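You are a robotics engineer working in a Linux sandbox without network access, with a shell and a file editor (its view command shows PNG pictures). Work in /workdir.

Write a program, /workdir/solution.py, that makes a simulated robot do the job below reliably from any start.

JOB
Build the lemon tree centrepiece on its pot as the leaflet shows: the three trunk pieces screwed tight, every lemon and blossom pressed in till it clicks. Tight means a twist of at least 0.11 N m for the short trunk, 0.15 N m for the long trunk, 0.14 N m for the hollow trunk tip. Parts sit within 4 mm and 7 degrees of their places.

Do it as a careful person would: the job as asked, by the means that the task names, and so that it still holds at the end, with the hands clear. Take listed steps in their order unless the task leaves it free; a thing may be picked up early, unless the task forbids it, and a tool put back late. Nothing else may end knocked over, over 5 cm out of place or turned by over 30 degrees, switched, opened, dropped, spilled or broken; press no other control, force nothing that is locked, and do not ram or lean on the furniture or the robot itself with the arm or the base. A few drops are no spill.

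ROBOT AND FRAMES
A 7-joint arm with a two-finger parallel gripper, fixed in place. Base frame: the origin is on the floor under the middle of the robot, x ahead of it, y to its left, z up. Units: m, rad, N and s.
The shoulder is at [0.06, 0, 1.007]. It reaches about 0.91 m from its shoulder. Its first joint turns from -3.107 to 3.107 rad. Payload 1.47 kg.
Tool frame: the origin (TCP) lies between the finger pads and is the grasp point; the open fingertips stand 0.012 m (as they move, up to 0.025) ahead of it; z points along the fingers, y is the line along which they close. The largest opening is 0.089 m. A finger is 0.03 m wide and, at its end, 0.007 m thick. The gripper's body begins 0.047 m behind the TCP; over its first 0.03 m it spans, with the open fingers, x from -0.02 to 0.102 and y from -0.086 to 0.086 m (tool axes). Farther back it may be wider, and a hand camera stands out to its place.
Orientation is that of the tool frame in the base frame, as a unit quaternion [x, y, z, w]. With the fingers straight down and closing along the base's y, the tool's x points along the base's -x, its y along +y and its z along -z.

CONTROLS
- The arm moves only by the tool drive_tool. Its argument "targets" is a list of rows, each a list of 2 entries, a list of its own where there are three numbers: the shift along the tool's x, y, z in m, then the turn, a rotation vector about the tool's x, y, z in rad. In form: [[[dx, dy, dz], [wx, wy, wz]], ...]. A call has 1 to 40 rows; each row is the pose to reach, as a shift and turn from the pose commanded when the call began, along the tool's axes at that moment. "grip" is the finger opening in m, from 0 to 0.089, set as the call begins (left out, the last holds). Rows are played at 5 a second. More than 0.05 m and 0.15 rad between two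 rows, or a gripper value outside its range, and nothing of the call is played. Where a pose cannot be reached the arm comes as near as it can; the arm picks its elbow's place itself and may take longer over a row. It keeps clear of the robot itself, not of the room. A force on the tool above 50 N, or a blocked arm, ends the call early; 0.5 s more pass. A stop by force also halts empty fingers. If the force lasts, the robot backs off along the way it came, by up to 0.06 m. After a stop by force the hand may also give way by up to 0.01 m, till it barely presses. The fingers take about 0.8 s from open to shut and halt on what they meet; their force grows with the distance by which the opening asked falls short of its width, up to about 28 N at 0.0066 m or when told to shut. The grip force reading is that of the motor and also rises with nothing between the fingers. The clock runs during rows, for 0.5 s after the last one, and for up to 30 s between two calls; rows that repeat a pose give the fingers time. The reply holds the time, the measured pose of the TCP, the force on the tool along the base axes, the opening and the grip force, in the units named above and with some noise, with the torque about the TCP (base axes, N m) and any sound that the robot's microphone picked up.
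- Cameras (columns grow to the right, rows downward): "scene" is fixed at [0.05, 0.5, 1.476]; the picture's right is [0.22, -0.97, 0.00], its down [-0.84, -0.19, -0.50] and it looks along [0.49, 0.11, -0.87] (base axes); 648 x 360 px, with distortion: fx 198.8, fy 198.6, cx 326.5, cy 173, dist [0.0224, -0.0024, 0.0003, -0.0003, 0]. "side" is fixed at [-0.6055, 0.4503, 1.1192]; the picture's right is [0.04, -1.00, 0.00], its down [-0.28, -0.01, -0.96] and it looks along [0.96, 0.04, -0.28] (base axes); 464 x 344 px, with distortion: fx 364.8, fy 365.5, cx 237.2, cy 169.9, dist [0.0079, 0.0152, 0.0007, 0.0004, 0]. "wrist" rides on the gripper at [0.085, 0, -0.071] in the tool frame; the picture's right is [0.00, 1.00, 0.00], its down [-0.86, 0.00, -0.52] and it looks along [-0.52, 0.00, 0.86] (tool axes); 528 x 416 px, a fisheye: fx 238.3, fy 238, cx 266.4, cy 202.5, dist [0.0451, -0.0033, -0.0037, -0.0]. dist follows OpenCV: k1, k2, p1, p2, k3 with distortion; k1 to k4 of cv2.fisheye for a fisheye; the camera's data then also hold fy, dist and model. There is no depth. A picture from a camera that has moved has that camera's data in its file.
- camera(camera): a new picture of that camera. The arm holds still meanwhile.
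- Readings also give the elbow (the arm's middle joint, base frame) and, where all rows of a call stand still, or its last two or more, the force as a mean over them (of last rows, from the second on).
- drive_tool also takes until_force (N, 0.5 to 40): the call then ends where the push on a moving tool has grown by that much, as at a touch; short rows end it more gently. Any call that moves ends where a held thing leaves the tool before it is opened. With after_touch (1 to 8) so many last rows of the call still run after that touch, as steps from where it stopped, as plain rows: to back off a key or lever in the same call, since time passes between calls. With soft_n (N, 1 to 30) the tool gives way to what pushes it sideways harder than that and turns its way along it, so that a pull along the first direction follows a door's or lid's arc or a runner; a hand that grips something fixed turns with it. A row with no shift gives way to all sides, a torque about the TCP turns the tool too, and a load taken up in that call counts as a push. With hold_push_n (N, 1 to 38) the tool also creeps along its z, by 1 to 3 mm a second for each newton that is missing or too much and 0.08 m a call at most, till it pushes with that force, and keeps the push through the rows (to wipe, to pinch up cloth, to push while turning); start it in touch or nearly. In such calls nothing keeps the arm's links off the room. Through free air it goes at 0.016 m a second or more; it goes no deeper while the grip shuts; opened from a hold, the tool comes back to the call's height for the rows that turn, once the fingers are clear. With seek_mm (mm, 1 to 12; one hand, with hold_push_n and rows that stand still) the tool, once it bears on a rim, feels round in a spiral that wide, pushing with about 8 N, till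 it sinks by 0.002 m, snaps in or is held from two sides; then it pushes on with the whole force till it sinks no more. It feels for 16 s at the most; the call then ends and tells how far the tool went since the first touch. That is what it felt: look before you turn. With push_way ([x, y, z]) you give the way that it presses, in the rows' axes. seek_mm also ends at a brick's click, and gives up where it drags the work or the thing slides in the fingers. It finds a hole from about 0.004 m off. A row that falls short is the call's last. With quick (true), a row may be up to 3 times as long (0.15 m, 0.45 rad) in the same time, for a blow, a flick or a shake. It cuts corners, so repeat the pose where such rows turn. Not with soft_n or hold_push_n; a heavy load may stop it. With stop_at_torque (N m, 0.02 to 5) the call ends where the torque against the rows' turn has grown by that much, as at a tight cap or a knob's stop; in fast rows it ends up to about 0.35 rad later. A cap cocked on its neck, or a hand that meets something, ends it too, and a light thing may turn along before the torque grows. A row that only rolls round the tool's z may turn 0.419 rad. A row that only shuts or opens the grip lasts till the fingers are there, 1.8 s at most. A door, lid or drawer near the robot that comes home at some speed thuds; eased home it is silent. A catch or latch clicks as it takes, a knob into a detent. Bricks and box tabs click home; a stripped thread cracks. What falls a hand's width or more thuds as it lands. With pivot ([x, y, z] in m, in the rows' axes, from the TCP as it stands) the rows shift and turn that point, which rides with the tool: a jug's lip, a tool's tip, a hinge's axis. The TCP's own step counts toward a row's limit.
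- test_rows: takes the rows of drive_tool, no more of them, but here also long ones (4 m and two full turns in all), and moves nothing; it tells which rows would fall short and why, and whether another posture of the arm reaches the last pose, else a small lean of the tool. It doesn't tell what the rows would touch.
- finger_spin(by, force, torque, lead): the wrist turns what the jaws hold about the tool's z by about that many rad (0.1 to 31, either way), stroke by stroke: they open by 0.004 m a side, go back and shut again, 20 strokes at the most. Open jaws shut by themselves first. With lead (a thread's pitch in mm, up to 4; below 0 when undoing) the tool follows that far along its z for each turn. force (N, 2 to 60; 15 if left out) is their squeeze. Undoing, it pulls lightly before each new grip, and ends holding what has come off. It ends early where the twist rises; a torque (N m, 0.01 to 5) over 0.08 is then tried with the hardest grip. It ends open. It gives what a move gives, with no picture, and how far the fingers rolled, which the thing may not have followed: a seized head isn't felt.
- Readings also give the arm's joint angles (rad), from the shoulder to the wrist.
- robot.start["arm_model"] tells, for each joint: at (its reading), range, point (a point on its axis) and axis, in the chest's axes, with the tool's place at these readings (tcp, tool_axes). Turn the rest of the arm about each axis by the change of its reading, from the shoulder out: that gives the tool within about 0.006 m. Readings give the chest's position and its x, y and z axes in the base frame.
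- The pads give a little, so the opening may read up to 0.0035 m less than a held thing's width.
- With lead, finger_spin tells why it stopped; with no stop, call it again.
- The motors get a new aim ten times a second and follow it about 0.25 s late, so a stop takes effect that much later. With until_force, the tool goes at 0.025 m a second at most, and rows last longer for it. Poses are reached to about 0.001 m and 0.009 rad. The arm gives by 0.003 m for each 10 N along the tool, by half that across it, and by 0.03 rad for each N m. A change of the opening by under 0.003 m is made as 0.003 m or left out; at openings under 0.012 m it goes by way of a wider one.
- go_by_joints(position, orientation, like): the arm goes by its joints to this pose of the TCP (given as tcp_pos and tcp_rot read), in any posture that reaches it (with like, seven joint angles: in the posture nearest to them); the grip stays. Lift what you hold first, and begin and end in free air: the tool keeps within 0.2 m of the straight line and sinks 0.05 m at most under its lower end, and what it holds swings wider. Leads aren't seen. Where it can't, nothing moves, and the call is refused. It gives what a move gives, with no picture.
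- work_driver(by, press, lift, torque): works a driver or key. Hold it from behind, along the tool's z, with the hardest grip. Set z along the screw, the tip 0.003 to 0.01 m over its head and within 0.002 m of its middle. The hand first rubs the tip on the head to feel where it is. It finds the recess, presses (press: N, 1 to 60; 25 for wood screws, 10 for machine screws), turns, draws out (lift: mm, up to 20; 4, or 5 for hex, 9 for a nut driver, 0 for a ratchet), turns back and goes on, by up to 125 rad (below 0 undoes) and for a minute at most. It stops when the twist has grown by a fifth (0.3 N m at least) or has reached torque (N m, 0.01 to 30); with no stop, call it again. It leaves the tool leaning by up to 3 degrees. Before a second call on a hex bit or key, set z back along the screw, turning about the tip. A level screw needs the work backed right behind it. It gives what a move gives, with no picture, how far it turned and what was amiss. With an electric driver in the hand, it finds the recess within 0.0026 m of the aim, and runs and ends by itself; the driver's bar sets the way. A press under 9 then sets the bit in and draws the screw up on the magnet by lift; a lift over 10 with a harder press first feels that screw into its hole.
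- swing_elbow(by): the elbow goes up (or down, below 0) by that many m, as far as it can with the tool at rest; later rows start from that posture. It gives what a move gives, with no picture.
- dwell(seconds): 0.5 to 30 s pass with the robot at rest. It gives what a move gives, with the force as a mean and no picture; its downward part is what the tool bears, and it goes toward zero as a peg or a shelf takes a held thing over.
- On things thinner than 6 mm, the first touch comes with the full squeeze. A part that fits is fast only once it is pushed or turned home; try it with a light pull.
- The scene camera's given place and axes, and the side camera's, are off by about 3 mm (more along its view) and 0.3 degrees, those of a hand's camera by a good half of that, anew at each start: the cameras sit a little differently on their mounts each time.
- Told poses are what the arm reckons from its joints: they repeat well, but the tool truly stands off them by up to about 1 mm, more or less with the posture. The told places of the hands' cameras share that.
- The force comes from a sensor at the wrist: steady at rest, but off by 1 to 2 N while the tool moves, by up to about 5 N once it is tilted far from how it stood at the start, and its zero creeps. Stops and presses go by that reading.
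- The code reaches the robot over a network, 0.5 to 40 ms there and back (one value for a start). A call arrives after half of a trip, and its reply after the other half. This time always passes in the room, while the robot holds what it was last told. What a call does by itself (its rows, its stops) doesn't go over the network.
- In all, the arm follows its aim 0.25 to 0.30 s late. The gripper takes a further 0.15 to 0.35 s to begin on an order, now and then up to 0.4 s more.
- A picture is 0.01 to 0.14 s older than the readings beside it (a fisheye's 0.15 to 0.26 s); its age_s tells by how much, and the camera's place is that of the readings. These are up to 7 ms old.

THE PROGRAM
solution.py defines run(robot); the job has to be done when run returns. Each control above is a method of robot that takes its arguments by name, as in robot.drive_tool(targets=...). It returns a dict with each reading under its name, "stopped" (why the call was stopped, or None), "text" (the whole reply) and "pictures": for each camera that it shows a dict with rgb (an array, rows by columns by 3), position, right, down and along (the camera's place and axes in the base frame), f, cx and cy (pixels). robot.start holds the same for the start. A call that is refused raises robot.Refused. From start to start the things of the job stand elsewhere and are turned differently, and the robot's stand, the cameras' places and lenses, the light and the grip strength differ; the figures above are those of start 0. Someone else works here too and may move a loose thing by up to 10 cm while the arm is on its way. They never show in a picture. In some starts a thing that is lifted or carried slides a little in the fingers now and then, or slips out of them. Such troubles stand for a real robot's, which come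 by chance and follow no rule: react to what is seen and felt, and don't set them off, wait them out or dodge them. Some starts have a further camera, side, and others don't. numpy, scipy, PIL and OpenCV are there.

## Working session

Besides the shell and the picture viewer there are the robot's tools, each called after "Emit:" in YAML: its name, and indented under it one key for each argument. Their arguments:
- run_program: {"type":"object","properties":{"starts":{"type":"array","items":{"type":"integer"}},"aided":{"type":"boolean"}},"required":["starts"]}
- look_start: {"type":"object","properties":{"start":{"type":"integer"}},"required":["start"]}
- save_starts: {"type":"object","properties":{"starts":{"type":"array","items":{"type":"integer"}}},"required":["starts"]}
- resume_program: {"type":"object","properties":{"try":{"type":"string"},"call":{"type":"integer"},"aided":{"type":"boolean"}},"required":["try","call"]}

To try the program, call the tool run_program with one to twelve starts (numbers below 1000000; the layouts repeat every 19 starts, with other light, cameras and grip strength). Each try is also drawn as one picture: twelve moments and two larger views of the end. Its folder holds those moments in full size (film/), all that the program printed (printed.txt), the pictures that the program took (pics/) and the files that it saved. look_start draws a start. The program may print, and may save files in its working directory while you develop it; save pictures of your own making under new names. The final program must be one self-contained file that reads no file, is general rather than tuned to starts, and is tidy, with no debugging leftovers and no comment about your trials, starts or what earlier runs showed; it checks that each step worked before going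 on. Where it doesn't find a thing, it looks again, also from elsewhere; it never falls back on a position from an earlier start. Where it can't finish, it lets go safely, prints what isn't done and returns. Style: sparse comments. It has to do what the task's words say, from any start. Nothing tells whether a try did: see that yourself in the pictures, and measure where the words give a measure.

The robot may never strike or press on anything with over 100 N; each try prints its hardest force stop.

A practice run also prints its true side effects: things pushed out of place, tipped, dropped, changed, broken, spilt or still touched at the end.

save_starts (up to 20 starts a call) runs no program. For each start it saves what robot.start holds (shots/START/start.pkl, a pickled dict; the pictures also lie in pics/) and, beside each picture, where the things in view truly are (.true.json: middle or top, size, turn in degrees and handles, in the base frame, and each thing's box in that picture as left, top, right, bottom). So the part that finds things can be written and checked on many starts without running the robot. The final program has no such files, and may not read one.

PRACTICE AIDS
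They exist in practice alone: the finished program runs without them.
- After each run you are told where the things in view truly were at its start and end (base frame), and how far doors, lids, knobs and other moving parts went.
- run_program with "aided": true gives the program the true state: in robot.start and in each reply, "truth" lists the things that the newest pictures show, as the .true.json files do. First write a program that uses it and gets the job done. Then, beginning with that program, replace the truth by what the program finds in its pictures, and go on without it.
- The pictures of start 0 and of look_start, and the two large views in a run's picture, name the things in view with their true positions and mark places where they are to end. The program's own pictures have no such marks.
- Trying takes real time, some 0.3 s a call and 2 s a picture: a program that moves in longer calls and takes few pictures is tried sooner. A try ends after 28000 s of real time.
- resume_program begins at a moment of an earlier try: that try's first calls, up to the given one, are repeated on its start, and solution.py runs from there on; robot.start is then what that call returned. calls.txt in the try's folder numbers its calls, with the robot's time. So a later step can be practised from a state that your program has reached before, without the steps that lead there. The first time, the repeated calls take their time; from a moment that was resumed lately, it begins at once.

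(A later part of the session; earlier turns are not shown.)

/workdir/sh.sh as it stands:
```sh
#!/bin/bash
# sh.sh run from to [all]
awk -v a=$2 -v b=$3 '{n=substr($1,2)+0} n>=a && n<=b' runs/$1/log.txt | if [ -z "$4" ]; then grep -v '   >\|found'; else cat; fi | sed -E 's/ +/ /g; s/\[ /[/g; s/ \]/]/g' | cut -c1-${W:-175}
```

Emit:
run_program:
  starts: [93,94,95,96,97,98,99,100,101,102]
  aided: true

```text
start 93: the program ran to its end; ended at 1706 s after 960 calls; force stops 0; side effects: none; picture: runs/030_start93/film.png
truly, at the start (base frame, m): large leaf wreath middle [0.406, -0.63, 0.755], turned 115.0 degrees; small leaf wreath middle [0.587, -0.233, 0.755], turned -149.0 degrees; short trunk middle [0.512, -0.36, 0.779], turned -125.0 degrees; long trunk middle [0.146, -0.314, 0.793], turned -113.0 degrees; hollow trunk tip middle [0.177, -0.408, 0.763], turned 153.0 degrees; lemon pick middle [0.57, 0.159, 0.777], turned 79.0 degrees; lemon pick middle [0.483, -0.014, 0.783], turned -135.0 degrees; lemon pick middle [0.43, -0.066, 0.783], turned -135.0 degrees; lemon pick middle [0.294, -0.146, 0.777], turned 28.0 degrees; lemon pick middle [0.713, 0.064, 0.777], turned -68.0 degrees; lemon pick middle [0.277, -0.252, 0.777], turned 90.0 degrees; lemon pick middle [0.728, -0.044, 0.777], turned 171.0 degrees; blossom pick middle [0.099, -0.559, 0.765], turned -149.0 degrees; blossom pick middle [-0.046, -0.609, 0.765], turned 78.0 degrees; blossom pick middle [0.239, -0.439, 0.765], turned -148.0 degrees; blossom pick middle [0.203, -0.755, 0.765], turned 127.0 degrees
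truly, at the end (base frame, m): large leaf wreath middle [0.413, -0.491, 0.792], turned 126.0 degrees; small leaf wreath middle [0.587, -0.233, 0.755], turned -149.0 degrees; short trunk middle [0.371, -0.356, 0.849], turned -125.0 degrees; long trunk middle [0.146, -0.314, 0.793], turned -113.0 degrees; hollow trunk tip middle [0.177, -0.408, 0.763], turned 153.0 degrees; lemon pick middle [0.57, 0.159, 0.777], turned 79.0 degrees; lemon pick middle [0.483, -0.014, 0.783], turned -135.0 degrees; lemon pick middle [0.43, -0.066, 0.783], turned -135.0 degrees; lemon pick middle [0.294, -0.146, 0.777], turned 28.0 degrees; lemon pick middle [0.713, 0.064, 0.777], turned -68.0 degrees; lemon pick middle [0.277, -0.252, 0.777], turned 90.0 degrees; lemon pick middle [0.728, -0.044, 0.777], turned 171.0 degrees; blossom pick middle [0.099, -0.559, 0.765], turned -149.0 degrees; blossom pick middle [-0.046, -0.609, 0.765], turned 78.0 degrees; blossom pick middle [0.239, -0.439, 0.765], turned -148.0 degrees; blossom pick middle [0.203, -0.755, 0.765], turned 127.0 degrees
Setback: CHAOS drop
Setback: no large wreath was found
Setback: no large wreath was found
Setback: no large wreath was found
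Setback: no large wreath was found
Setback: no large wreath was found
Setback: no large wreath was found
Setback: no large wreath was found
Setback: no large wreath was found
Stopped: no large wreath was found
Not done: large wreath, long trunk, lemon, lemon, lemon, lemon, lemon, lemon, lemon, blossom, blossom, blossom, blossom, small wreath, trunk tip, leafy lemon

start 94: the program ran to its end; ended at 2231 s after 1500 calls; force stops 0; side effects: none; picture: runs/030_start94/film.png
truly, at the start (base frame, m): large leaf wreath middle [0.683, -0.253, 0.755], turned -93.0 degrees; small leaf wreath middle [0.64, 0.164, 0.755], turned 3.0 degrees; short trunk middle [0.514, -0.135, 0.779], turned 114.0 degrees; long trunk middle [0.495, -0.299, 0.793], turned -95.0 degrees; hollow trunk tip middle [0.674, -0.03, 0.763], turned -130.0 degrees; lemon pick middle [0.581, 0.375, 0.777], turned -109.0 degrees; lemon pick middle [0.443, 0.006, 0.777], turned 89.0 degrees; lemon pick middle [0.447, -0.063, 0.777], turned 84.0 degrees; lemon pick middle [0.458, 0.508, 0.777], turned -168.0 degrees; lemon pick middle [0.345, 0.392, 0.777], turned 66.0 degrees; lemon pick middle [0.561, 0.293, 0.777], turned -146.0 degrees; lemon pick middle [0.434, 0.082, 0.777], turned 36.0 degrees; blossom pick middle [0.442, -0.137, 0.765], turned 100.0 degrees; blossom pick middle [0.471, -0.227, 0.765], turned -162.0 degrees; blossom pick middle [0.353, -0.206, 0.765], turned -120.0 degrees; blossom pick middle [0.454, -0.352, 0.765], turned 82.0 degrees
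truly, at the end (base frame, m): large leaf wreath middle [0.565, 0.01, 0.857], turned -90.0 degrees; small leaf wreath middle [0.565, 0.01, 0.947], turned -90.0 degrees; short trunk middle [0.564, 0.01, 0.849], turned 129.0 degrees; long trunk middle [0.564, 0.01, 0.925], turned -13.0 degrees; hollow trunk tip middle [0.661, 0.007, 0.751], turned -168.0 degrees; lemon pick middle [0.581, 0.375, 0.777], turned -109.0 degrees; lemon pick middle [0.652, 0.293, 0.777], turned -106.0 degrees; lemon pick middle [0.565, -0.053, 0.881], turned 144.0 degrees; lemon pick middle [0.458, 0.508, 0.777], turned -168.0 degrees; lemon pick middle [0.565, 0.073, 0.881], turned 126.0 degrees; lemon pick middle [0.628, 0.01, 0.881], turned -175.0 degrees; lemon pick middle [0.502, 0.01, 0.881], turned 20.0 degrees; blossom pick middle [0.614, -0.04, 0.87], turned -5.0 degrees; blossom pick middle [0.515, 0.059, 0.87], turned -26.0 degrees; blossom pick middle [0.515, -0.04, 0.87], turned 45.0 degrees; blossom pick middle [0.614, 0.059, 0.87], turned 37.0 degrees
Setback: CHAOS drop
Setback: CHAOS drop
Setback: CHAOS drop
Setback: no trunk tip can be reached
Setback: no trunk tip can be reached
Setback: no trunk tip can be reached
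Setback: no trunk tip can be reached
Setback: no trunk tip can be reached
Setback: no trunk tip can be reached
Setback: no trunk tip can be reached
Setback: no trunk tip can be reached
Stopped: no trunk tip can be reached
Not done: lemon, lemon, lemon, trunk tip, leafy lemon

start 95: the program ran to its end; ended at 2587 s after 1747 calls; force stops 0; side effects: none; picture: runs/030_start95/film.png
truly, at the start (base frame, m): large leaf wreath middle [0.725, 0.355, 0.755], turned -44.0 degrees; small leaf wreath middle [0.334, 0.649, 0.755], turned -46.0 degrees; short trunk middle [0.449, 0.184, 0.779], turned -113.0 degrees; long trunk middle [0.576, 0.196, 0.793], turned -13.0 degrees; hollow trunk tip middle [0.461, 0.321, 0.763], turned -104.0 degrees; lemon pick middle [-0.058, 0.662, 0.777], turned 11.0 degrees; lemon pick middle [0.283, 0.406, 0.777], turned 11.0 degrees; lemon pick middle [0.38, 0.249, 0.777], turned -167.0 degrees; lemon pick middle [0.105, 0.457, 0.777], turned -120.0 degrees; lemon pick middle [0.138, 0.607, 0.783], turned -45.0 degrees; lemon pick middle [0.227, 0.596, 0.777], turned 83.0 degrees; lemon pick middle [0.243, 0.503, 0.783], turned -45.0 degrees; blossom pick middle [0.567, 0.27, 0.765], turned -9.0 degrees; blossom pick middle [0.61, 0.018, 0.765], turned -128.0 degrees; blossom pick middle [0.613, 0.53, 0.765], turned -9.0 degrees; blossom pick middle [0.5, 0.144, 0.765], turned -17.0 degrees
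truly, at the end (base frame, m): large leaf wreath middle [0.427, 0.441, 0.857], turned -47.0 degrees; small leaf wreath middle [0.427, 0.442, 0.947], turned -47.0 degrees; short trunk middle [0.427, 0.442, 0.849], turned -69.0 degrees; long trunk middle [0.427, 0.442, 0.925], turned -50.0 degrees; hollow trunk tip middle [0.427, 0.442, 0.985], turned -65.0 degrees; lemon pick middle [0.417, 0.485, 0.971], turned -1.0 degrees; lemon pick middle [0.384, 0.487, 0.881], turned -28.0 degrees; lemon pick middle [0.381, 0.398, 0.881], turned 10.0 degrees; lemon pick middle [0.47, 0.395, 0.881], turned 175.0 degrees; lemon pick middle [0.394, 0.412, 0.971], turned -76.0 degrees; lemon pick middle [0.469, 0.429, 0.971], turned 36.0 degrees; lemon pick middle [0.473, 0.484, 0.881], turned -62.0 degrees; blossom pick middle [0.429, 0.511, 0.87], turned 139.0 degrees; blossom pick middle [0.357, 0.444, 0.87], turned 4.0 degrees; blossom pick middle [0.497, 0.439, 0.87], turned 3.0 degrees; blossom pick middle [0.425, 0.371, 0.87], turned 158.0 degrees
Setback: CHAOS drop
Setback: CHAOS drop
Setback: the hand was stopped on its way
The lemon tree is built.

start 96: the program ran to its end; ended at 2802 s after 1791 calls; force stops 0; side effects: none; picture: runs/030_start96/film.png
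truly, at the start (base frame, m): large leaf wreath middle [0.763, 0.161, 0.755], turned -130.0 degrees; small leaf wreath middle [0.348, 0.61, 0.755], turned -172.0 degrees; short trunk middle [0.61, 0.445, 0.779], turned -159.0 degrees; long trunk middle [0.508, 0.117, 0.793], turned -22.0 degrees; hollow trunk tip middle [0.289, 0.385, 0.763], turned -53.0 degrees; lemon pick middle [0.059, 0.497, 0.777], turned -143.0 degrees; lemon pick middle [0.378, 0.314, 0.777], turned 121.0 degrees; lemon pick middle [0.025, 0.679, 0.777], turned 50.0 degrees; lemon pick middle [0.454, 0.191, 0.777], turned -150.0 degrees; lemon pick middle [0.179, 0.575, 0.783], turned -45.0 degrees; lemon pick middle [0.217, 0.726, 0.777], turned -137.0 degrees; lemon pick middle [0.284, 0.47, 0.783], turned -45.0 degrees; blossom pick middle [0.474, 0.049, 0.765], turned 76.0 degrees; blossom pick middle [0.565, 0.155, 0.765], turned 87.0 degrees; blossom pick middle [0.583, 0.37, 0.765], turned -21.0 degrees; blossom pick middle [0.409, 0.135, 0.765], turned 54.0 degrees
truly, at the end (base frame, m): large leaf wreath middle [0.463, 0.407, 0.857], turned -135.0 degrees; small leaf wreath middle [0.463, 0.407, 0.947], turned -166.0 degrees; short trunk middle [0.462, 0.406, 0.849], turned -159.0 degrees; long trunk middle [0.462, 0.406, 0.925], turned 16.0 degrees; hollow trunk tip middle [0.39, 0.379, 0.751], turned -162.0 degrees; lemon pick middle [0.419, 0.452, 0.881], turned 40.0 degrees; lemon pick middle [0.507, 0.362, 0.881], turned 118.0 degrees; lemon pick middle [0.025, 0.679, 0.777], turned 50.0 degrees; lemon pick middle [0.418, 0.363, 0.881], turned 15.0 degrees; lemon pick middle [0.179, 0.575, 0.783], turned -45.0 degrees; lemon pick middle [0.217, 0.726, 0.777], turned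 -137.0 degrees; lemon pick middle [0.508, 0.451, 0.881], turned -60.0 degrees; blossom pick middle [0.462, 0.337, 0.87], turned 75.0 degrees; blossom pick middle [0.463, 0.477, 0.87], turned -36.0 degrees; blossom pick middle [0.533, 0.406, 0.87], turned 85.0 degrees; blossom pick middle [0.393, 0.407, 0.87], turned -52.0 degrees
Setback: CHAOS drop
Setback: CHAOS drop
Setback: there is no free way
Setback: the lemon is not where it was
Setback: no trunk tip can be reached
Setback: no trunk tip can be reached
Setback: no trunk tip can be reached
Setback: no trunk tip can be reached
Setback: no trunk tip can be reached
Setback: no trunk tip can be reached
Setback: no trunk tip can be reached
Setback: no trunk tip can be reached
Setback: no trunk tip can be reached
Stopped: no trunk tip can be reached
Not done: lemon, lemon, lemon, trunk tip, leafy lemon

start 97: the program ran to its end; ended at 1984 s after 1010 calls; force stops 1, the hardest at 52 N; side effects: tree pot tipped; tree blossom on the floor; picture: runs/030_start97/film.png
truly, at the start (base frame, m): large leaf wreath middle [0.646, -0.343, 0.755], turned 114.0 degrees; small leaf wreath middle [0.57, 0.226, 0.755], turned 80.0 degrees; short trunk middle [0.425, -0.102, 0.779], turned -2.0 degrees; long trunk middle [0.372, -0.214, 0.793], turned -76.0 degrees; hollow trunk tip middle [0.675, -0.181, 0.763], turned 100.0 degrees; lemon pick middle [0.299, 0.284, 0.777], turned 143.0 degrees; lemon pick middle [0.313, 0.099, 0.777], turned 161.0 degrees; lemon pick middle [0.394, 0.086, 0.777], turned 68.0 degrees; lemon pick middle [0.295, -0.12, 0.777], turned -56.0 degrees; lemon pick middle [0.454, 0.51, 0.777], turned 35.0 degrees; lemon pick middle [0.639, 0.063, 0.777], turned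 -55.0 degrees; lemon pick middle [0.37, -0.004, 0.777], turned 38.0 degrees; blossom pick middle [0.604, -0.137, 0.765], turned -2.0 degrees; blossom pick middle [0.321, -0.372, 0.765], turned -23.0 degrees; blossom pick middle [0.538, -0.18, 0.765], turned -52.0 degrees; blossom pick middle [0.487, -0.346, 0.765], turned -75.0 degrees
truly, at the end (base frame, m): large leaf wreath middle [0.506, -0.273, 0.755], turned -74.0 degrees; small leaf wreath middle [0.57, 0.226, 0.755], turned 80.0 degrees; short trunk middle [0.517, -0.141, 0.82], turned -9.0 degrees; long trunk middle [0.639, 0.041, 0.753], turned 50.0 degrees; hollow trunk tip middle [0.675, -0.181, 0.763], turned 100.0 degrees; lemon pick middle [0.299, 0.284, 0.777], turned 143.0 degrees; lemon pick middle [0.313, 0.099, 0.777], turned 161.0 degrees; lemon pick middle [0.394, 0.086, 0.777], turned 68.0 degrees; lemon pick middle [0.295, -0.12, 0.777], turned -56.0 degrees; lemon pick middle [0.454, 0.51, 0.777], turned 35.0 degrees; lemon pick middle [0.647, 0.129, 0.763], turned 148.0 degrees; lemon pick middle [0.37, -0.004, 0.777], turned 38.0 degrees; blossom pick middle [0.618, -0.126, 0.749], turned -75.0 degrees; blossom pick middle [0.321, -0.372, 0.765], turned -23.0 degrees; blossom pick middle [0.589, -0.164, 0.749], turned -7.0 degrees; blossom pick middle [0.671, 0.169, 0.009], turned -119.0 degrees
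Setback: CHAOS drop
Setback: the hand was stopped on its way
Setback: the large wreath is not where it was
Setback: the large wreath is not where it was
Setback: the large wreath is not where it was
Setback: the large wreath is not where it was
Setback: the large wreath is not where it was
Setback: the large wreath is not where it was
Setback: the large wreath is not where it was
Stopped: the large wreath is not where it was
Not done: long trunk, lemon, lemon, lemon, lemon, lemon, lemon, lemon, blossom, blossom, blossom, blossom, small wreath, trunk tip, leafy lemon

start 98: the program ran to its end; ended at 2205 s after 1546 calls; force stops 0; side effects: none; picture: runs/030_start98/film.png
truly, at the start (base frame, m): large leaf wreath middle [0.756, 0.304, 0.755], turned -119.0 degrees; small leaf wreath middle [0.273, 0.624, 0.755], turned -124.0 degrees; short trunk middle [0.516, 0.534, 0.779], turned 10.0 degrees; long trunk middle [0.456, 0.215, 0.793], turned -69.0 degrees; hollow trunk tip middle [0.428, 0.018, 0.763], turned -13.0 degrees; lemon pick middle [-0.101, 0.598, 0.777], turned 68.0 degrees; lemon pick middle [0.013, 0.553, 0.783], turned -45.0 degrees; lemon pick middle [0.066, 0.501, 0.783], turned -45.0 degrees; lemon pick middle [0.15, 0.351, 0.777], turned 147.0 degrees; lemon pick middle [0.011, 0.781, 0.777], turned -65.0 degrees; lemon pick middle [0.287, 0.339, 0.777], turned 132.0 degrees; lemon pick middle [0.234, 0.487, 0.777], turned -62.0 degrees; blossom pick middle [0.359, 0.291, 0.765], turned 22.0 degrees; blossom pick middle [0.296, 0.242, 0.765], turned -78.0 degrees; blossom pick middle [0.504, 0.392, 0.765], turned 6.0 degrees; blossom pick middle [0.543, 0.212, 0.765], turned 173.0 degrees
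truly, at the end (base frame, m): large leaf wreath middle [0.356, 0.442, 0.857], turned -49.0 degrees; small leaf wreath middle [0.356, 0.441, 0.947], turned -169.0 degrees; short trunk middle [0.356, 0.441, 0.849], turned 25.0 degrees; long trunk middle [0.356, 0.441, 0.925], turned -62.0 degrees; hollow trunk tip middle [0.356, 0.441, 0.985], turned 6.0 degrees; lemon pick middle [0.397, 0.427, 0.971], turned -117.0 degrees; lemon pick middle [0.322, 0.413, 0.971], turned 72.0 degrees; lemon pick middle [0.315, 0.489, 0.881], turned -33.0 degrees; lemon pick middle [0.309, 0.4, 0.881], turned 149.0 degrees; lemon pick middle [0.347, 0.484, 0.971], turned -84.0 degrees; lemon pick middle [0.398, 0.394, 0.881], turned -142.0 degrees; lemon pick middle [0.403, 0.483, 0.881], turned -171.0 degrees; blossom pick middle [0.286, 0.446, 0.87], turned 155.0 degrees; blossom pick middle [0.352, 0.372, 0.87], turned -97.0 degrees; blossom pick middle [0.361, 0.512, 0.87], turned -28.0 degrees; blossom pick middle [0.426, 0.437, 0.87], turned -131.0 degrees
Setback: CHAOS drop
Setback: CHAOS drop
The lemon tree is built.

start 99: the program ran to its end; ended at 3484 s after 2264 calls; force stops 0; side effects: none; picture: runs/030_start99/film.png
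truly, at the start (base frame, m): large leaf wreath middle [0.679, -0.227, 0.755], turned 73.0 degrees; small leaf wreath middle [0.697, 0.303, 0.755], turned -163.0 degrees; short trunk middle [0.462, -0.058, 0.779], turned -40.0 degrees; long trunk middle [0.552, -0.07, 0.793], turned -117.0 degrees; hollow trunk tip middle [0.497, 0.16, 0.763], turned 47.0 degrees; lemon pick middle [0.451, 0.506, 0.783], turned -90.0 degrees; lemon pick middle [0.472, 0.611, 0.777], turned 67.0 degrees; lemon pick middle [0.722, 0.43, 0.777], turned -171.0 degrees; lemon pick middle [0.372, 0.429, 0.777], turned 65.0 degrees; lemon pick middle [0.527, 0.432, 0.783], turned -90.0 degrees; lemon pick middle [0.611, 0.503, 0.777], turned 152.0 degrees; lemon pick middle [0.745, 0.183, 0.777], turned -17.0 degrees; blossom pick middle [0.435, 0.033, 0.765], turned -72.0 degrees; blossom pick middle [0.421, -0.129, 0.765], turned 28.0 degrees; blossom pick middle [0.584, -0.002, 0.765], turned -17.0 degrees; blossom pick middle [0.659, -0.075, 0.765], turned 91.0 degrees
truly, at the end (base frame, m): large leaf wreath middle [0.615, 0.11, 0.857], turned 82.0 degrees; small leaf wreath middle [0.615, 0.11, 0.947], turned 143.0 degrees; short trunk middle [0.614, 0.11, 0.849], turned 34.0 degrees; long trunk middle [0.614, 0.11, 0.925], turned -111.0 degrees; hollow trunk tip middle [0.614, 0.11, 0.985], turned -107.0 degrees; lemon pick middle [0.623, 0.173, 0.881], turned -82.0 degrees; lemon pick middle [0.677, 0.102, 0.881], turned -120.0 degrees; lemon pick middle [0.632, 0.07, 0.971], turned 20.0 degrees; lemon pick middle [0.552, 0.119, 0.881], turned -167.0 degrees; lemon pick middle [0.607, 0.048, 0.881], turned 10.0 degrees; lemon pick middle [0.642, 0.145, 0.971], turned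 -20.0 degrees; lemon pick middle [0.907, 0.085, 0.762], turned 173.0 degrees; blossom pick middle [0.559, 0.068, 0.87], turned 100.0 degrees; blossom pick middle [0.572, 0.166, 0.87], turned 0.0 degrees; blossom pick middle [0.657, 0.055, 0.87], turned 125.0 degrees; blossom pick middle [0.67, 0.153, 0.87], turned 39.0 degrees
Setback: CHAOS drop
Setback: CHAOS drop
Setback: CHAOS drop
Setback: CHAOS drop
Setback: no lemon can be reached
Setback: no lemon can be reached
Setback: no lemon can be reached
Setback: no lemon can be reached
Setback: no lemon can be reached
Setback: no lemon can be reached
Setback: no lemon can be reached
Setback: no lemon can be reached
Setback: no lemon can be reached
SKIPPED lemon no lemon can be reached
Not done: lemon

start 100: the program ran to its end; ended at 2673 s after 1798 calls; force stops 0; side effects: none; picture: runs/030_start100/film.png
truly, at the start (base frame, m): large leaf wreath middle [0.694, -0.235, 0.755], turned -50.0 degrees; small leaf wreath middle [0.664, 0.273, 0.755], turned 173.0 degrees; short trunk middle [0.634, 0.01, 0.779], turned 167.0 degrees; long trunk middle [0.407, -0.058, 0.793], turned -100.0 degrees; hollow trunk tip middle [0.781, 0.036, 0.763], turned 85.0 degrees; lemon pick middle [0.405, 0.177, 0.777], turned 133.0 degrees; lemon pick middle [0.397, 0.343, 0.777], turned 121.0 degrees; lemon pick middle [0.481, 0.177, 0.777], turned 81.0 degrees; lemon pick middle [0.473, 0.287, 0.783], turned -88.0 degrees; lemon pick middle [0.413, 0.524, 0.777], turned -102.0 degrees; lemon pick middle [0.475, 0.041, 0.777], turned 1.0 degrees; lemon pick middle [0.761, 0.154, 0.777], turned -58.0 degrees; blossom pick middle [0.534, -0.113, 0.765], turned -161.0 degrees; blossom pick middle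 [0.413, -0.323, 0.765], turned 98.0 degrees; blossom pick middle [0.731, 0.043, 0.765], turned -117.0 degrees; blossom pick middle [0.516, -0.04, 0.765], turned 133.0 degrees
truly, at the end (base frame, m): large leaf wreath middle [0.617, 0.105, 0.857], turned -8.0 degrees; small leaf wreath middle [0.617, 0.105, 0.947], turned 142.0 degrees; short trunk middle [0.617, 0.105, 0.849], turned -111.0 degrees; long trunk middle [0.616, 0.105, 0.925], turned -100.0 degrees; hollow trunk tip middle [0.616, 0.105, 0.985], turned -100.0 degrees; lemon pick middle [0.554, 0.114, 0.881], turned -173.0 degrees; lemon pick middle [0.679, 0.097, 0.881], turned 98.0 degrees; lemon pick middle [0.626, 0.167, 0.881], turned -1.0 degrees; lemon pick middle [0.574, 0.112, 0.971], turned 39.0 degrees; lemon pick middle [0.644, 0.14, 0.971], turned -50.0 degrees; lemon pick middle [0.609, 0.043, 0.881], turned 37.0 degrees; lemon pick middle [0.633, 0.065, 0.971], turned 115.0 degrees; blossom pick middle [0.673, 0.147, 0.87], turned 12.0 degrees; blossom pick middle [0.659, 0.049, 0.87], turned -136.0 degrees; blossom pick middle [0.561, 0.063, 0.87], turned -139.0 degrees; blossom pick middle [0.575, 0.161, 0.87], turned 49.0 degrees
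Setback: CHAOS drop
Setback: CHAOS drop
Setback: CHAOS drop
The lemon tree is built.

start 101: the program ran to its end; ended at 2278 s after 1504 calls; force stops 0; side effects: none; picture: runs/030_start101/film.png
truly, at the start (base frame, m): large leaf wreath middle [0.626, -0.331, 0.755], turned -34.0 degrees; small leaf wreath middle [0.612, 0.293, 0.755], turned 123.0 degrees; short trunk middle [0.388, 0.008, 0.779], turned 104.0 degrees; long trunk middle [0.408, -0.105, 0.793], turned -102.0 degrees; hollow trunk tip middle [0.692, 0.028, 0.763], turned -104.0 degrees; lemon pick middle [0.644, 0.464, 0.777], turned -99.0 degrees; lemon pick middle [0.392, 0.372, 0.783], turned -91.0 degrees; lemon pick middle [0.391, 0.298, 0.783], turned -91.0 degrees; lemon pick middle [0.393, 0.08, 0.777], turned 159.0 degrees; lemon pick middle [0.342, 0.508, 0.777], turned -77.0 degrees; lemon pick middle [0.563, 0.544, 0.777], turned -41.0 degrees; lemon pick middle [0.687, 0.135, 0.777], turned 106.0 degrees; blossom pick middle [0.499, -0.156, 0.765], turned 72.0 degrees; blossom pick middle [0.591, -0.107, 0.765], turned 6.0 degrees; blossom pick middle [0.456, -0.059, 0.765], turned 87.0 degrees; blossom pick middle [0.39, -0.159, 0.765], turned 68.0 degrees
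truly, at the end (base frame, m): large leaf wreath middle [0.564, 0.06, 0.857], turned -3.0 degrees; small leaf wreath middle [0.564, 0.06, 0.947], turned 148.0 degrees; short trunk middle [0.564, 0.06, 0.849], turned 148.0 degrees; long trunk middle [0.564, 0.06, 0.925], turned 176.0 degrees; hollow trunk tip middle [0.564, 0.06, 0.985], turned -95.0 degrees; lemon pick middle [0.588, 0.097, 0.971], turned -101.0 degrees; lemon pick middle [0.567, 0.123, 0.881], turned -169.0 degrees; lemon pick middle [0.561, -0.003, 0.881], turned 161.0 degrees; lemon pick middle [0.501, 0.063, 0.881], turned -173.0 degrees; lemon pick middle [0.627, 0.057, 0.881], turned 130.0 degrees; lemon pick middle [0.585, 0.021, 0.971], turned 17.0 degrees; lemon pick middle [0.52, 0.061, 0.971], turned -167.0 degrees; blossom pick middle [0.612, 0.008, 0.87], turned 128.0 degrees; blossom pick middle [0.616, 0.107, 0.87], turned 168.0 degrees; blossom pick middle [0.517, 0.112, 0.87], turned -155.0 degrees; blossom pick middle [0.513, 0.013, 0.87], turned -129.0 degrees
Setback: CHAOS drop
The lemon tree is built.

start 102: the program ran to its end; ended at 4319 s after 2911 calls; force stops 0; side effects: tree lemon on the floor; picture: runs/030_start102/film.png
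truly, at the start (base frame, m): large leaf wreath middle [0.771, 0.11, 0.755], turned -29.0 degrees; small leaf wreath middle [0.337, 0.564, 0.755], turned -167.0 degrees; short trunk middle [0.613, 0.333, 0.779], turned 144.0 degrees; long trunk middle [0.478, 0.212, 0.793], turned -71.0 degrees; hollow trunk tip middle [0.618, 0.229, 0.763], turned 95.0 degrees; lemon pick middle [0.088, 0.732, 0.777], turned 166.0 degrees; lemon pick middle [0.084, 0.483, 0.783], turned -45.0 degrees; lemon pick middle [0.136, 0.431, 0.783], turned -45.0 degrees; lemon pick middle [0.173, 0.321, 0.777], turned -6.0 degrees; lemon pick middle [0.296, 0.328, 0.777], turned 111.0 degrees; lemon pick middle [0.19, 0.484, 0.783], turned -45.0 degrees; lemon pick middle [0.241, 0.257, 0.777], turned -108.0 degrees; blossom pick middle [0.494, 0.28, 0.765], turned 96.0 degrees; blossom pick middle [0.409, 0.198, 0.765], turned -103.0 degrees; blossom pick middle [0.464, 0.133, 0.765], turned 61.0 degrees; blossom pick middle [0.365, 0.16, 0.765], turned 98.0 degrees
truly, at the end (base frame, m): large leaf wreath middle [0.427, 0.371, 0.857], turned 50.0 degrees; small leaf wreath middle [0.428, 0.371, 0.947], turned 81.0 degrees; short trunk middle [0.427, 0.371, 0.849], turned 158.0 degrees; long trunk middle [0.427, 0.371, 0.925], turned -36.0 degrees; hollow trunk tip middle [0.427, 0.371, 0.985], turned 99.0 degrees; lemon pick middle [0.471, 0.364, 0.971], turned -53.0 degrees; lemon pick middle [0.379, 0.412, 0.881], turned -26.0 degrees; lemon pick middle [0.467, 0.419, 0.881], turned -85.0 degrees; lemon pick middle [0.704, 0.308, 0.022], turned -111.0 degrees; lemon pick middle [0.475, 0.33, 0.881], turned -82.0 degrees; lemon pick middle [0.412, 0.412, 0.971], turned 162.0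 degrees; lemon pick middle [0.386, 0.323, 0.881], turned 60.0 degrees; blossom pick middle [0.421, 0.441, 0.87], turned 159.0 degrees; blossom pick middle [0.432, 0.301, 0.87], turned -104.0 degrees; blossom pick middle [0.496, 0.377, 0.87], turned -24.0 degrees; blossom pick middle [0.357, 0.366, 0.87], turned -3.0 degrees
Setback: CHAOS drop
Setback: CHAOS drop
Setback: the blossom does not go in
Setback: CHAOS drop
Setback: CHAOS drop
Setback: no lemon was found
Setback: no lemon was found
Setback: no lemon was found
Setback: no lemon was found
Setback: no lemon was found
Setback: no lemon was found
Setback: no lemon was found
Setback: no lemon was found
Setback: no lemon was found
SKIPPED lemon no lemon was found
Setback: the leafy lemon is not where it was
Not done: lemon
```

```bash
cd /workdir; grep -n 'CHAOS\|PRINT' runs/030_start97/log.txt | head -5; n=$(grep 'stopped on its way' runs/030_start97/log.txt | head -1 | sed 's/#//; s/ .*//'); W=200 ./sh.sh 030_start97 $((n-22)) $n all | grep -v 'found.*[0-9] $' | tail -32
```

```text
221:#233 CHAOS long trunk [-0.0853 -0.1814  0.1004]
226:#238 PRINT Setback: CHAOS drop
265:#303 PRINT Setback: the hand was stopped on its way
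349:#389 PRINT Setback: the large wreath is not where it was
448:#494 PRINT Setback: the large wreath is not where it was
#283 > drive t480 [448. 410.3 858.5] F [-0.2 0.2 -0.8] Tz 0.03 w 0.0076 
#284 > go_by t481 [448.2 411. 858.4] F [-0.3 -0.2 -0.7] Tz 0.02 w 0.0076 
#287 > drive t486 [447.7 410. 858.6] F [-0.5 -0.1 -0.8] Tz 0.04 w 0.0076 
#288 > go_by t488 [447.5 410.5 858.4] F [-0.5 0.3 -0.9] Tz 0.03 w 0.0076 
#290 round 12 15 15 [('trunk tip', array([333.9, 434.2, 752.6]), np.float32(0.41))]
#291 > drive t504 [334.1 410.7 862.9] F [-0.2 0. -0.7] Tz 0.03 w 0.0076 
#292 > go_by t506 [334.6 411. 862.5] F [-0.6 0. -0.8] Tz 0.02 w 0.0076 
#295 > drive t511 [334.4 410.9 862.7] F [-0.2 0.6 -0.8] Tz 0.02 w 0.0076 
#296 > go_by t512 [333.9 411.2 862.5] F [-0.6 0.4 -0.6] Tz 0.02 w 0.0076 
#299 > drive t518 [333.1 411.4 862.7] F [-0.5 0.2 -0.7] Tz 0.03 w 0.0076 
#300 > go_by t519 [334. 410.8 861.9] F [-0.4 0.2 -0.6] Tz 0.02 w 0.0076 
#302 round 15 15 15 [('trunk tip', array([388.6, -359.2, 748.9]), np.float32(0.4))]
#303 > drive t531 [551.5 -50.1 944.3] F [-0.3 -0.3 2.7] Tz 0.02 w 0.0 stopped in row 15: the force on the tool passed its limit at 52 N (the ['stops so far: 1, the hardest at 52 N', 'stopped in row 15
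#303 PRINT Setback: the hand was stopped on its way
```

View /workdir/runs/030_start97/film.png

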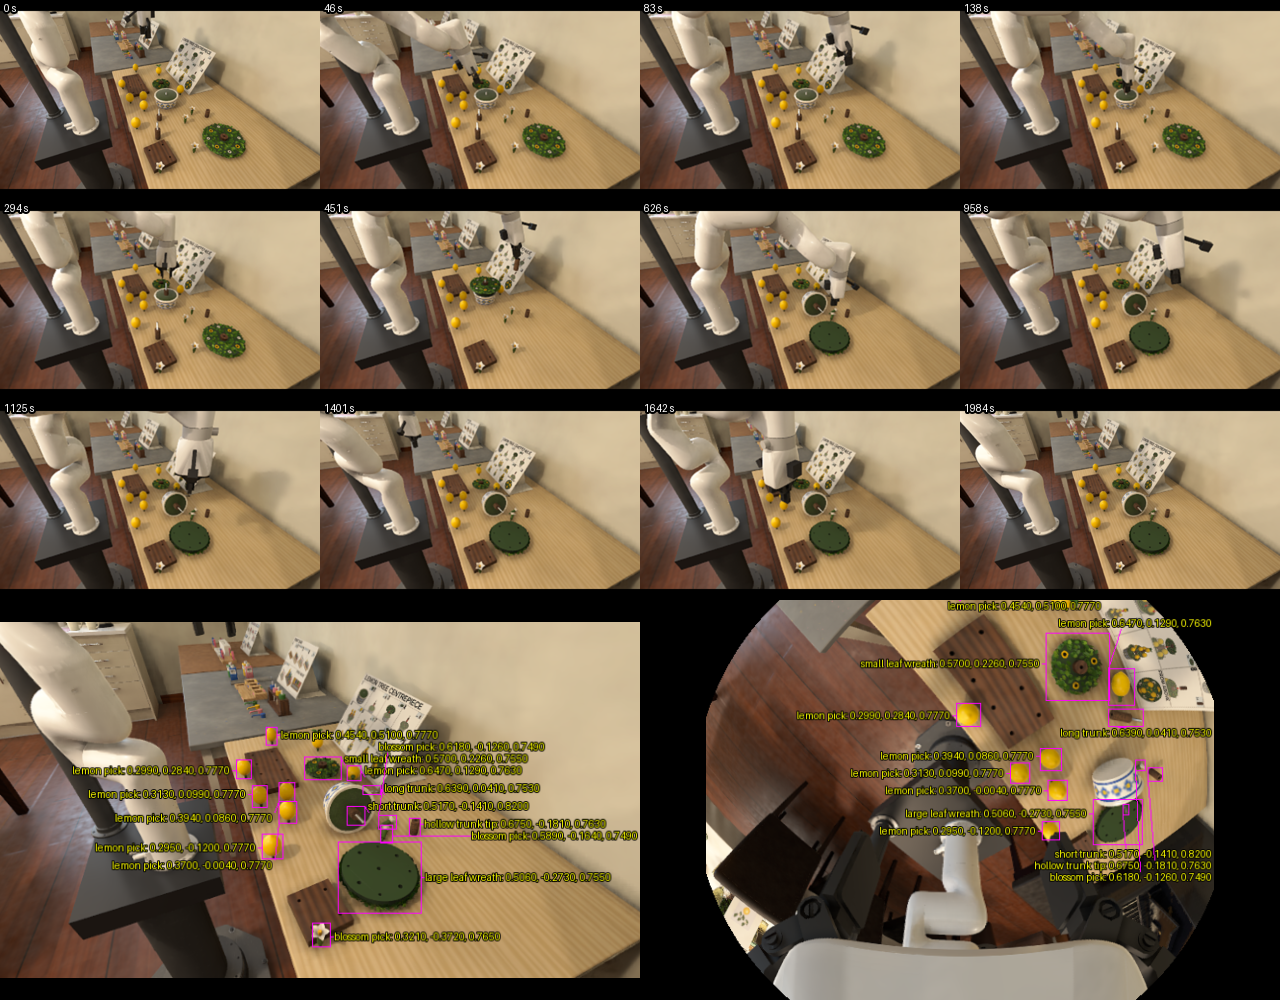

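```bash
cd /workdir; for s in 94 96; do grep 'found' runs/030_start$s/log.txt | tail -5 | cut -c1-150; done; sed -n 1,200p mock.py | grep -n 'def scene_of' -A14 | cut -c1-220; grep -h 'no thread' runs/030*/log.txt; for s in 95 98 99 100 101 102; do echo $s $(grep 'CHAOS [a-z]* ' runs/030_start$s/log.txt | grep -v PRINT | sed 's/.*CHAOS//; s/\[.*//') $(grep -c "detours ('" runs/030_start$s/log.txt); done
```

```text
#1483 found lemon [0.4585 0.5085 0.7392] 0.85 
#1483 found lemon [0.6525 0.2934 0.7391] 0.82 
#1483 found leafy lemon [0.3503 0.1985 0.7383] 0.60 
#1483 found trunk tip [0.6563 0.0291 0.7499] 0.72 [ 0.2014 -0.9794 -0.0134]
    raise Trouble(f"no {kind.name} can be reached" if parts else f"no {kind.name} was found")
#1774 found lemon [0.2155 0.7259 0.7392] 0.81 
#1774 found lemon [0.0235 0.6782 0.7401] 0.80 
#1774 found leafy lemon [0.1253 0.627  0.745 ] 0.62 
#1774 found trunk tip [0.3955 0.3581 0.7494] 0.75 [-0.3007  0.9528  0.0414]
    raise Trouble(f"no {kind.name} can be reached" if parts else f"no {kind.name} was found")
50:def scene_of(run,rng=(40,66)):
51-    d=glob.glob('/workdir/runs/*'+run)[-1]; f='/tmp/scene_%s.pkl'%os.path.basename(d)
52-    if not os.path.exists(f):
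53-        G['note']=lambda *a:None
54-        pot=np.array(re.search(r'mount .*\] \[(.*)\]',open(d+'/log.txt').read()).group(1).split(),float)
55-        import ev; vs=ev.scene(d,ev.surveys(d)[0])[0]; ch=Chart([v.past([Part(POT,pot)]) for v in vs],pot,.72,.003); T=ch.table_top()
56-        leaf,front=Chart(vs,pot,.7,.005).leaflet(heading(pot))
57-        pickle.dump((pot,leaf,front,T,ch.trays(ch.within(T)),[(p.kind.name,p.base,p.turn) for p in identify(ch,ch.within(T),KIT)]),open(f,'wb'))
58-    s=pickle.load(open(f,'rb')); return (*s[:5],[Part(KINDS[n],b,t) for n,b,t in s[5]])
59-if __name__=='__main__':
60-    for run,sc in [(r,scene_of(r)) for r in sys.argv[1:]]: print(run,end=' '); trial(sc,True)
95 large wreath lemon 1
98 lemon trunk tip 0
99 lemon lemon blossom lemon 0
100 lemon trunk tip leafy lemon 3
101 leafy lemon 1
102 lemon blossom small wreath lemon 2
```

```bash
cd /workdir; ls; wc -l src/*.py; cat build.sh
```

```text
build.sh
c1.py
cal0.npy
cam.py
devtail.py
dv.py
e1.py
ed.py
ev.py
feas.py
feas2.py
g1.py
g2.py
g3.py
hopt.py
hv.py
kin.py
lg.sh
mkheld.py
mkres.py
mock.py
pecks.py
pics
runs
sh.sh
shots
solution.py
src
st.py
start0
stress.py
t1.py
t2.py
t3.py
t4.py
t5.py
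tr.py
truth.py
v
vw.py
x1.py
x2.py
x3.py
x4.py
x5.py
x6.py
x7.py
x_chaos.py
x_chaos2.py
x_chaos3.py
x_drop.py
xlib.py
  157 src/a_core.py
  104 src/b_view.py
  251 src/c_kit.py
  220 src/d_chart.py
  105 src/e_hand.py
  170 src/f_room.py
  195 src/g_build.py
  154 src/h_plan.py
  411 src/i_build.py
 1767 total
#!/bin/bash
# build.sh final | build.sh dev [extra files]
cd /workdir
if [ "$1" = final ]; then cat src/[a-z]_*.py | grep -v '  # DEV$' > solution.py; else shift; cat src/[a-z]_*.py "$@" devtail.py > solution.py; fi
python3 -c "import ast;ast.parse(open('solution.py').read())" && wc -l solution.py
```

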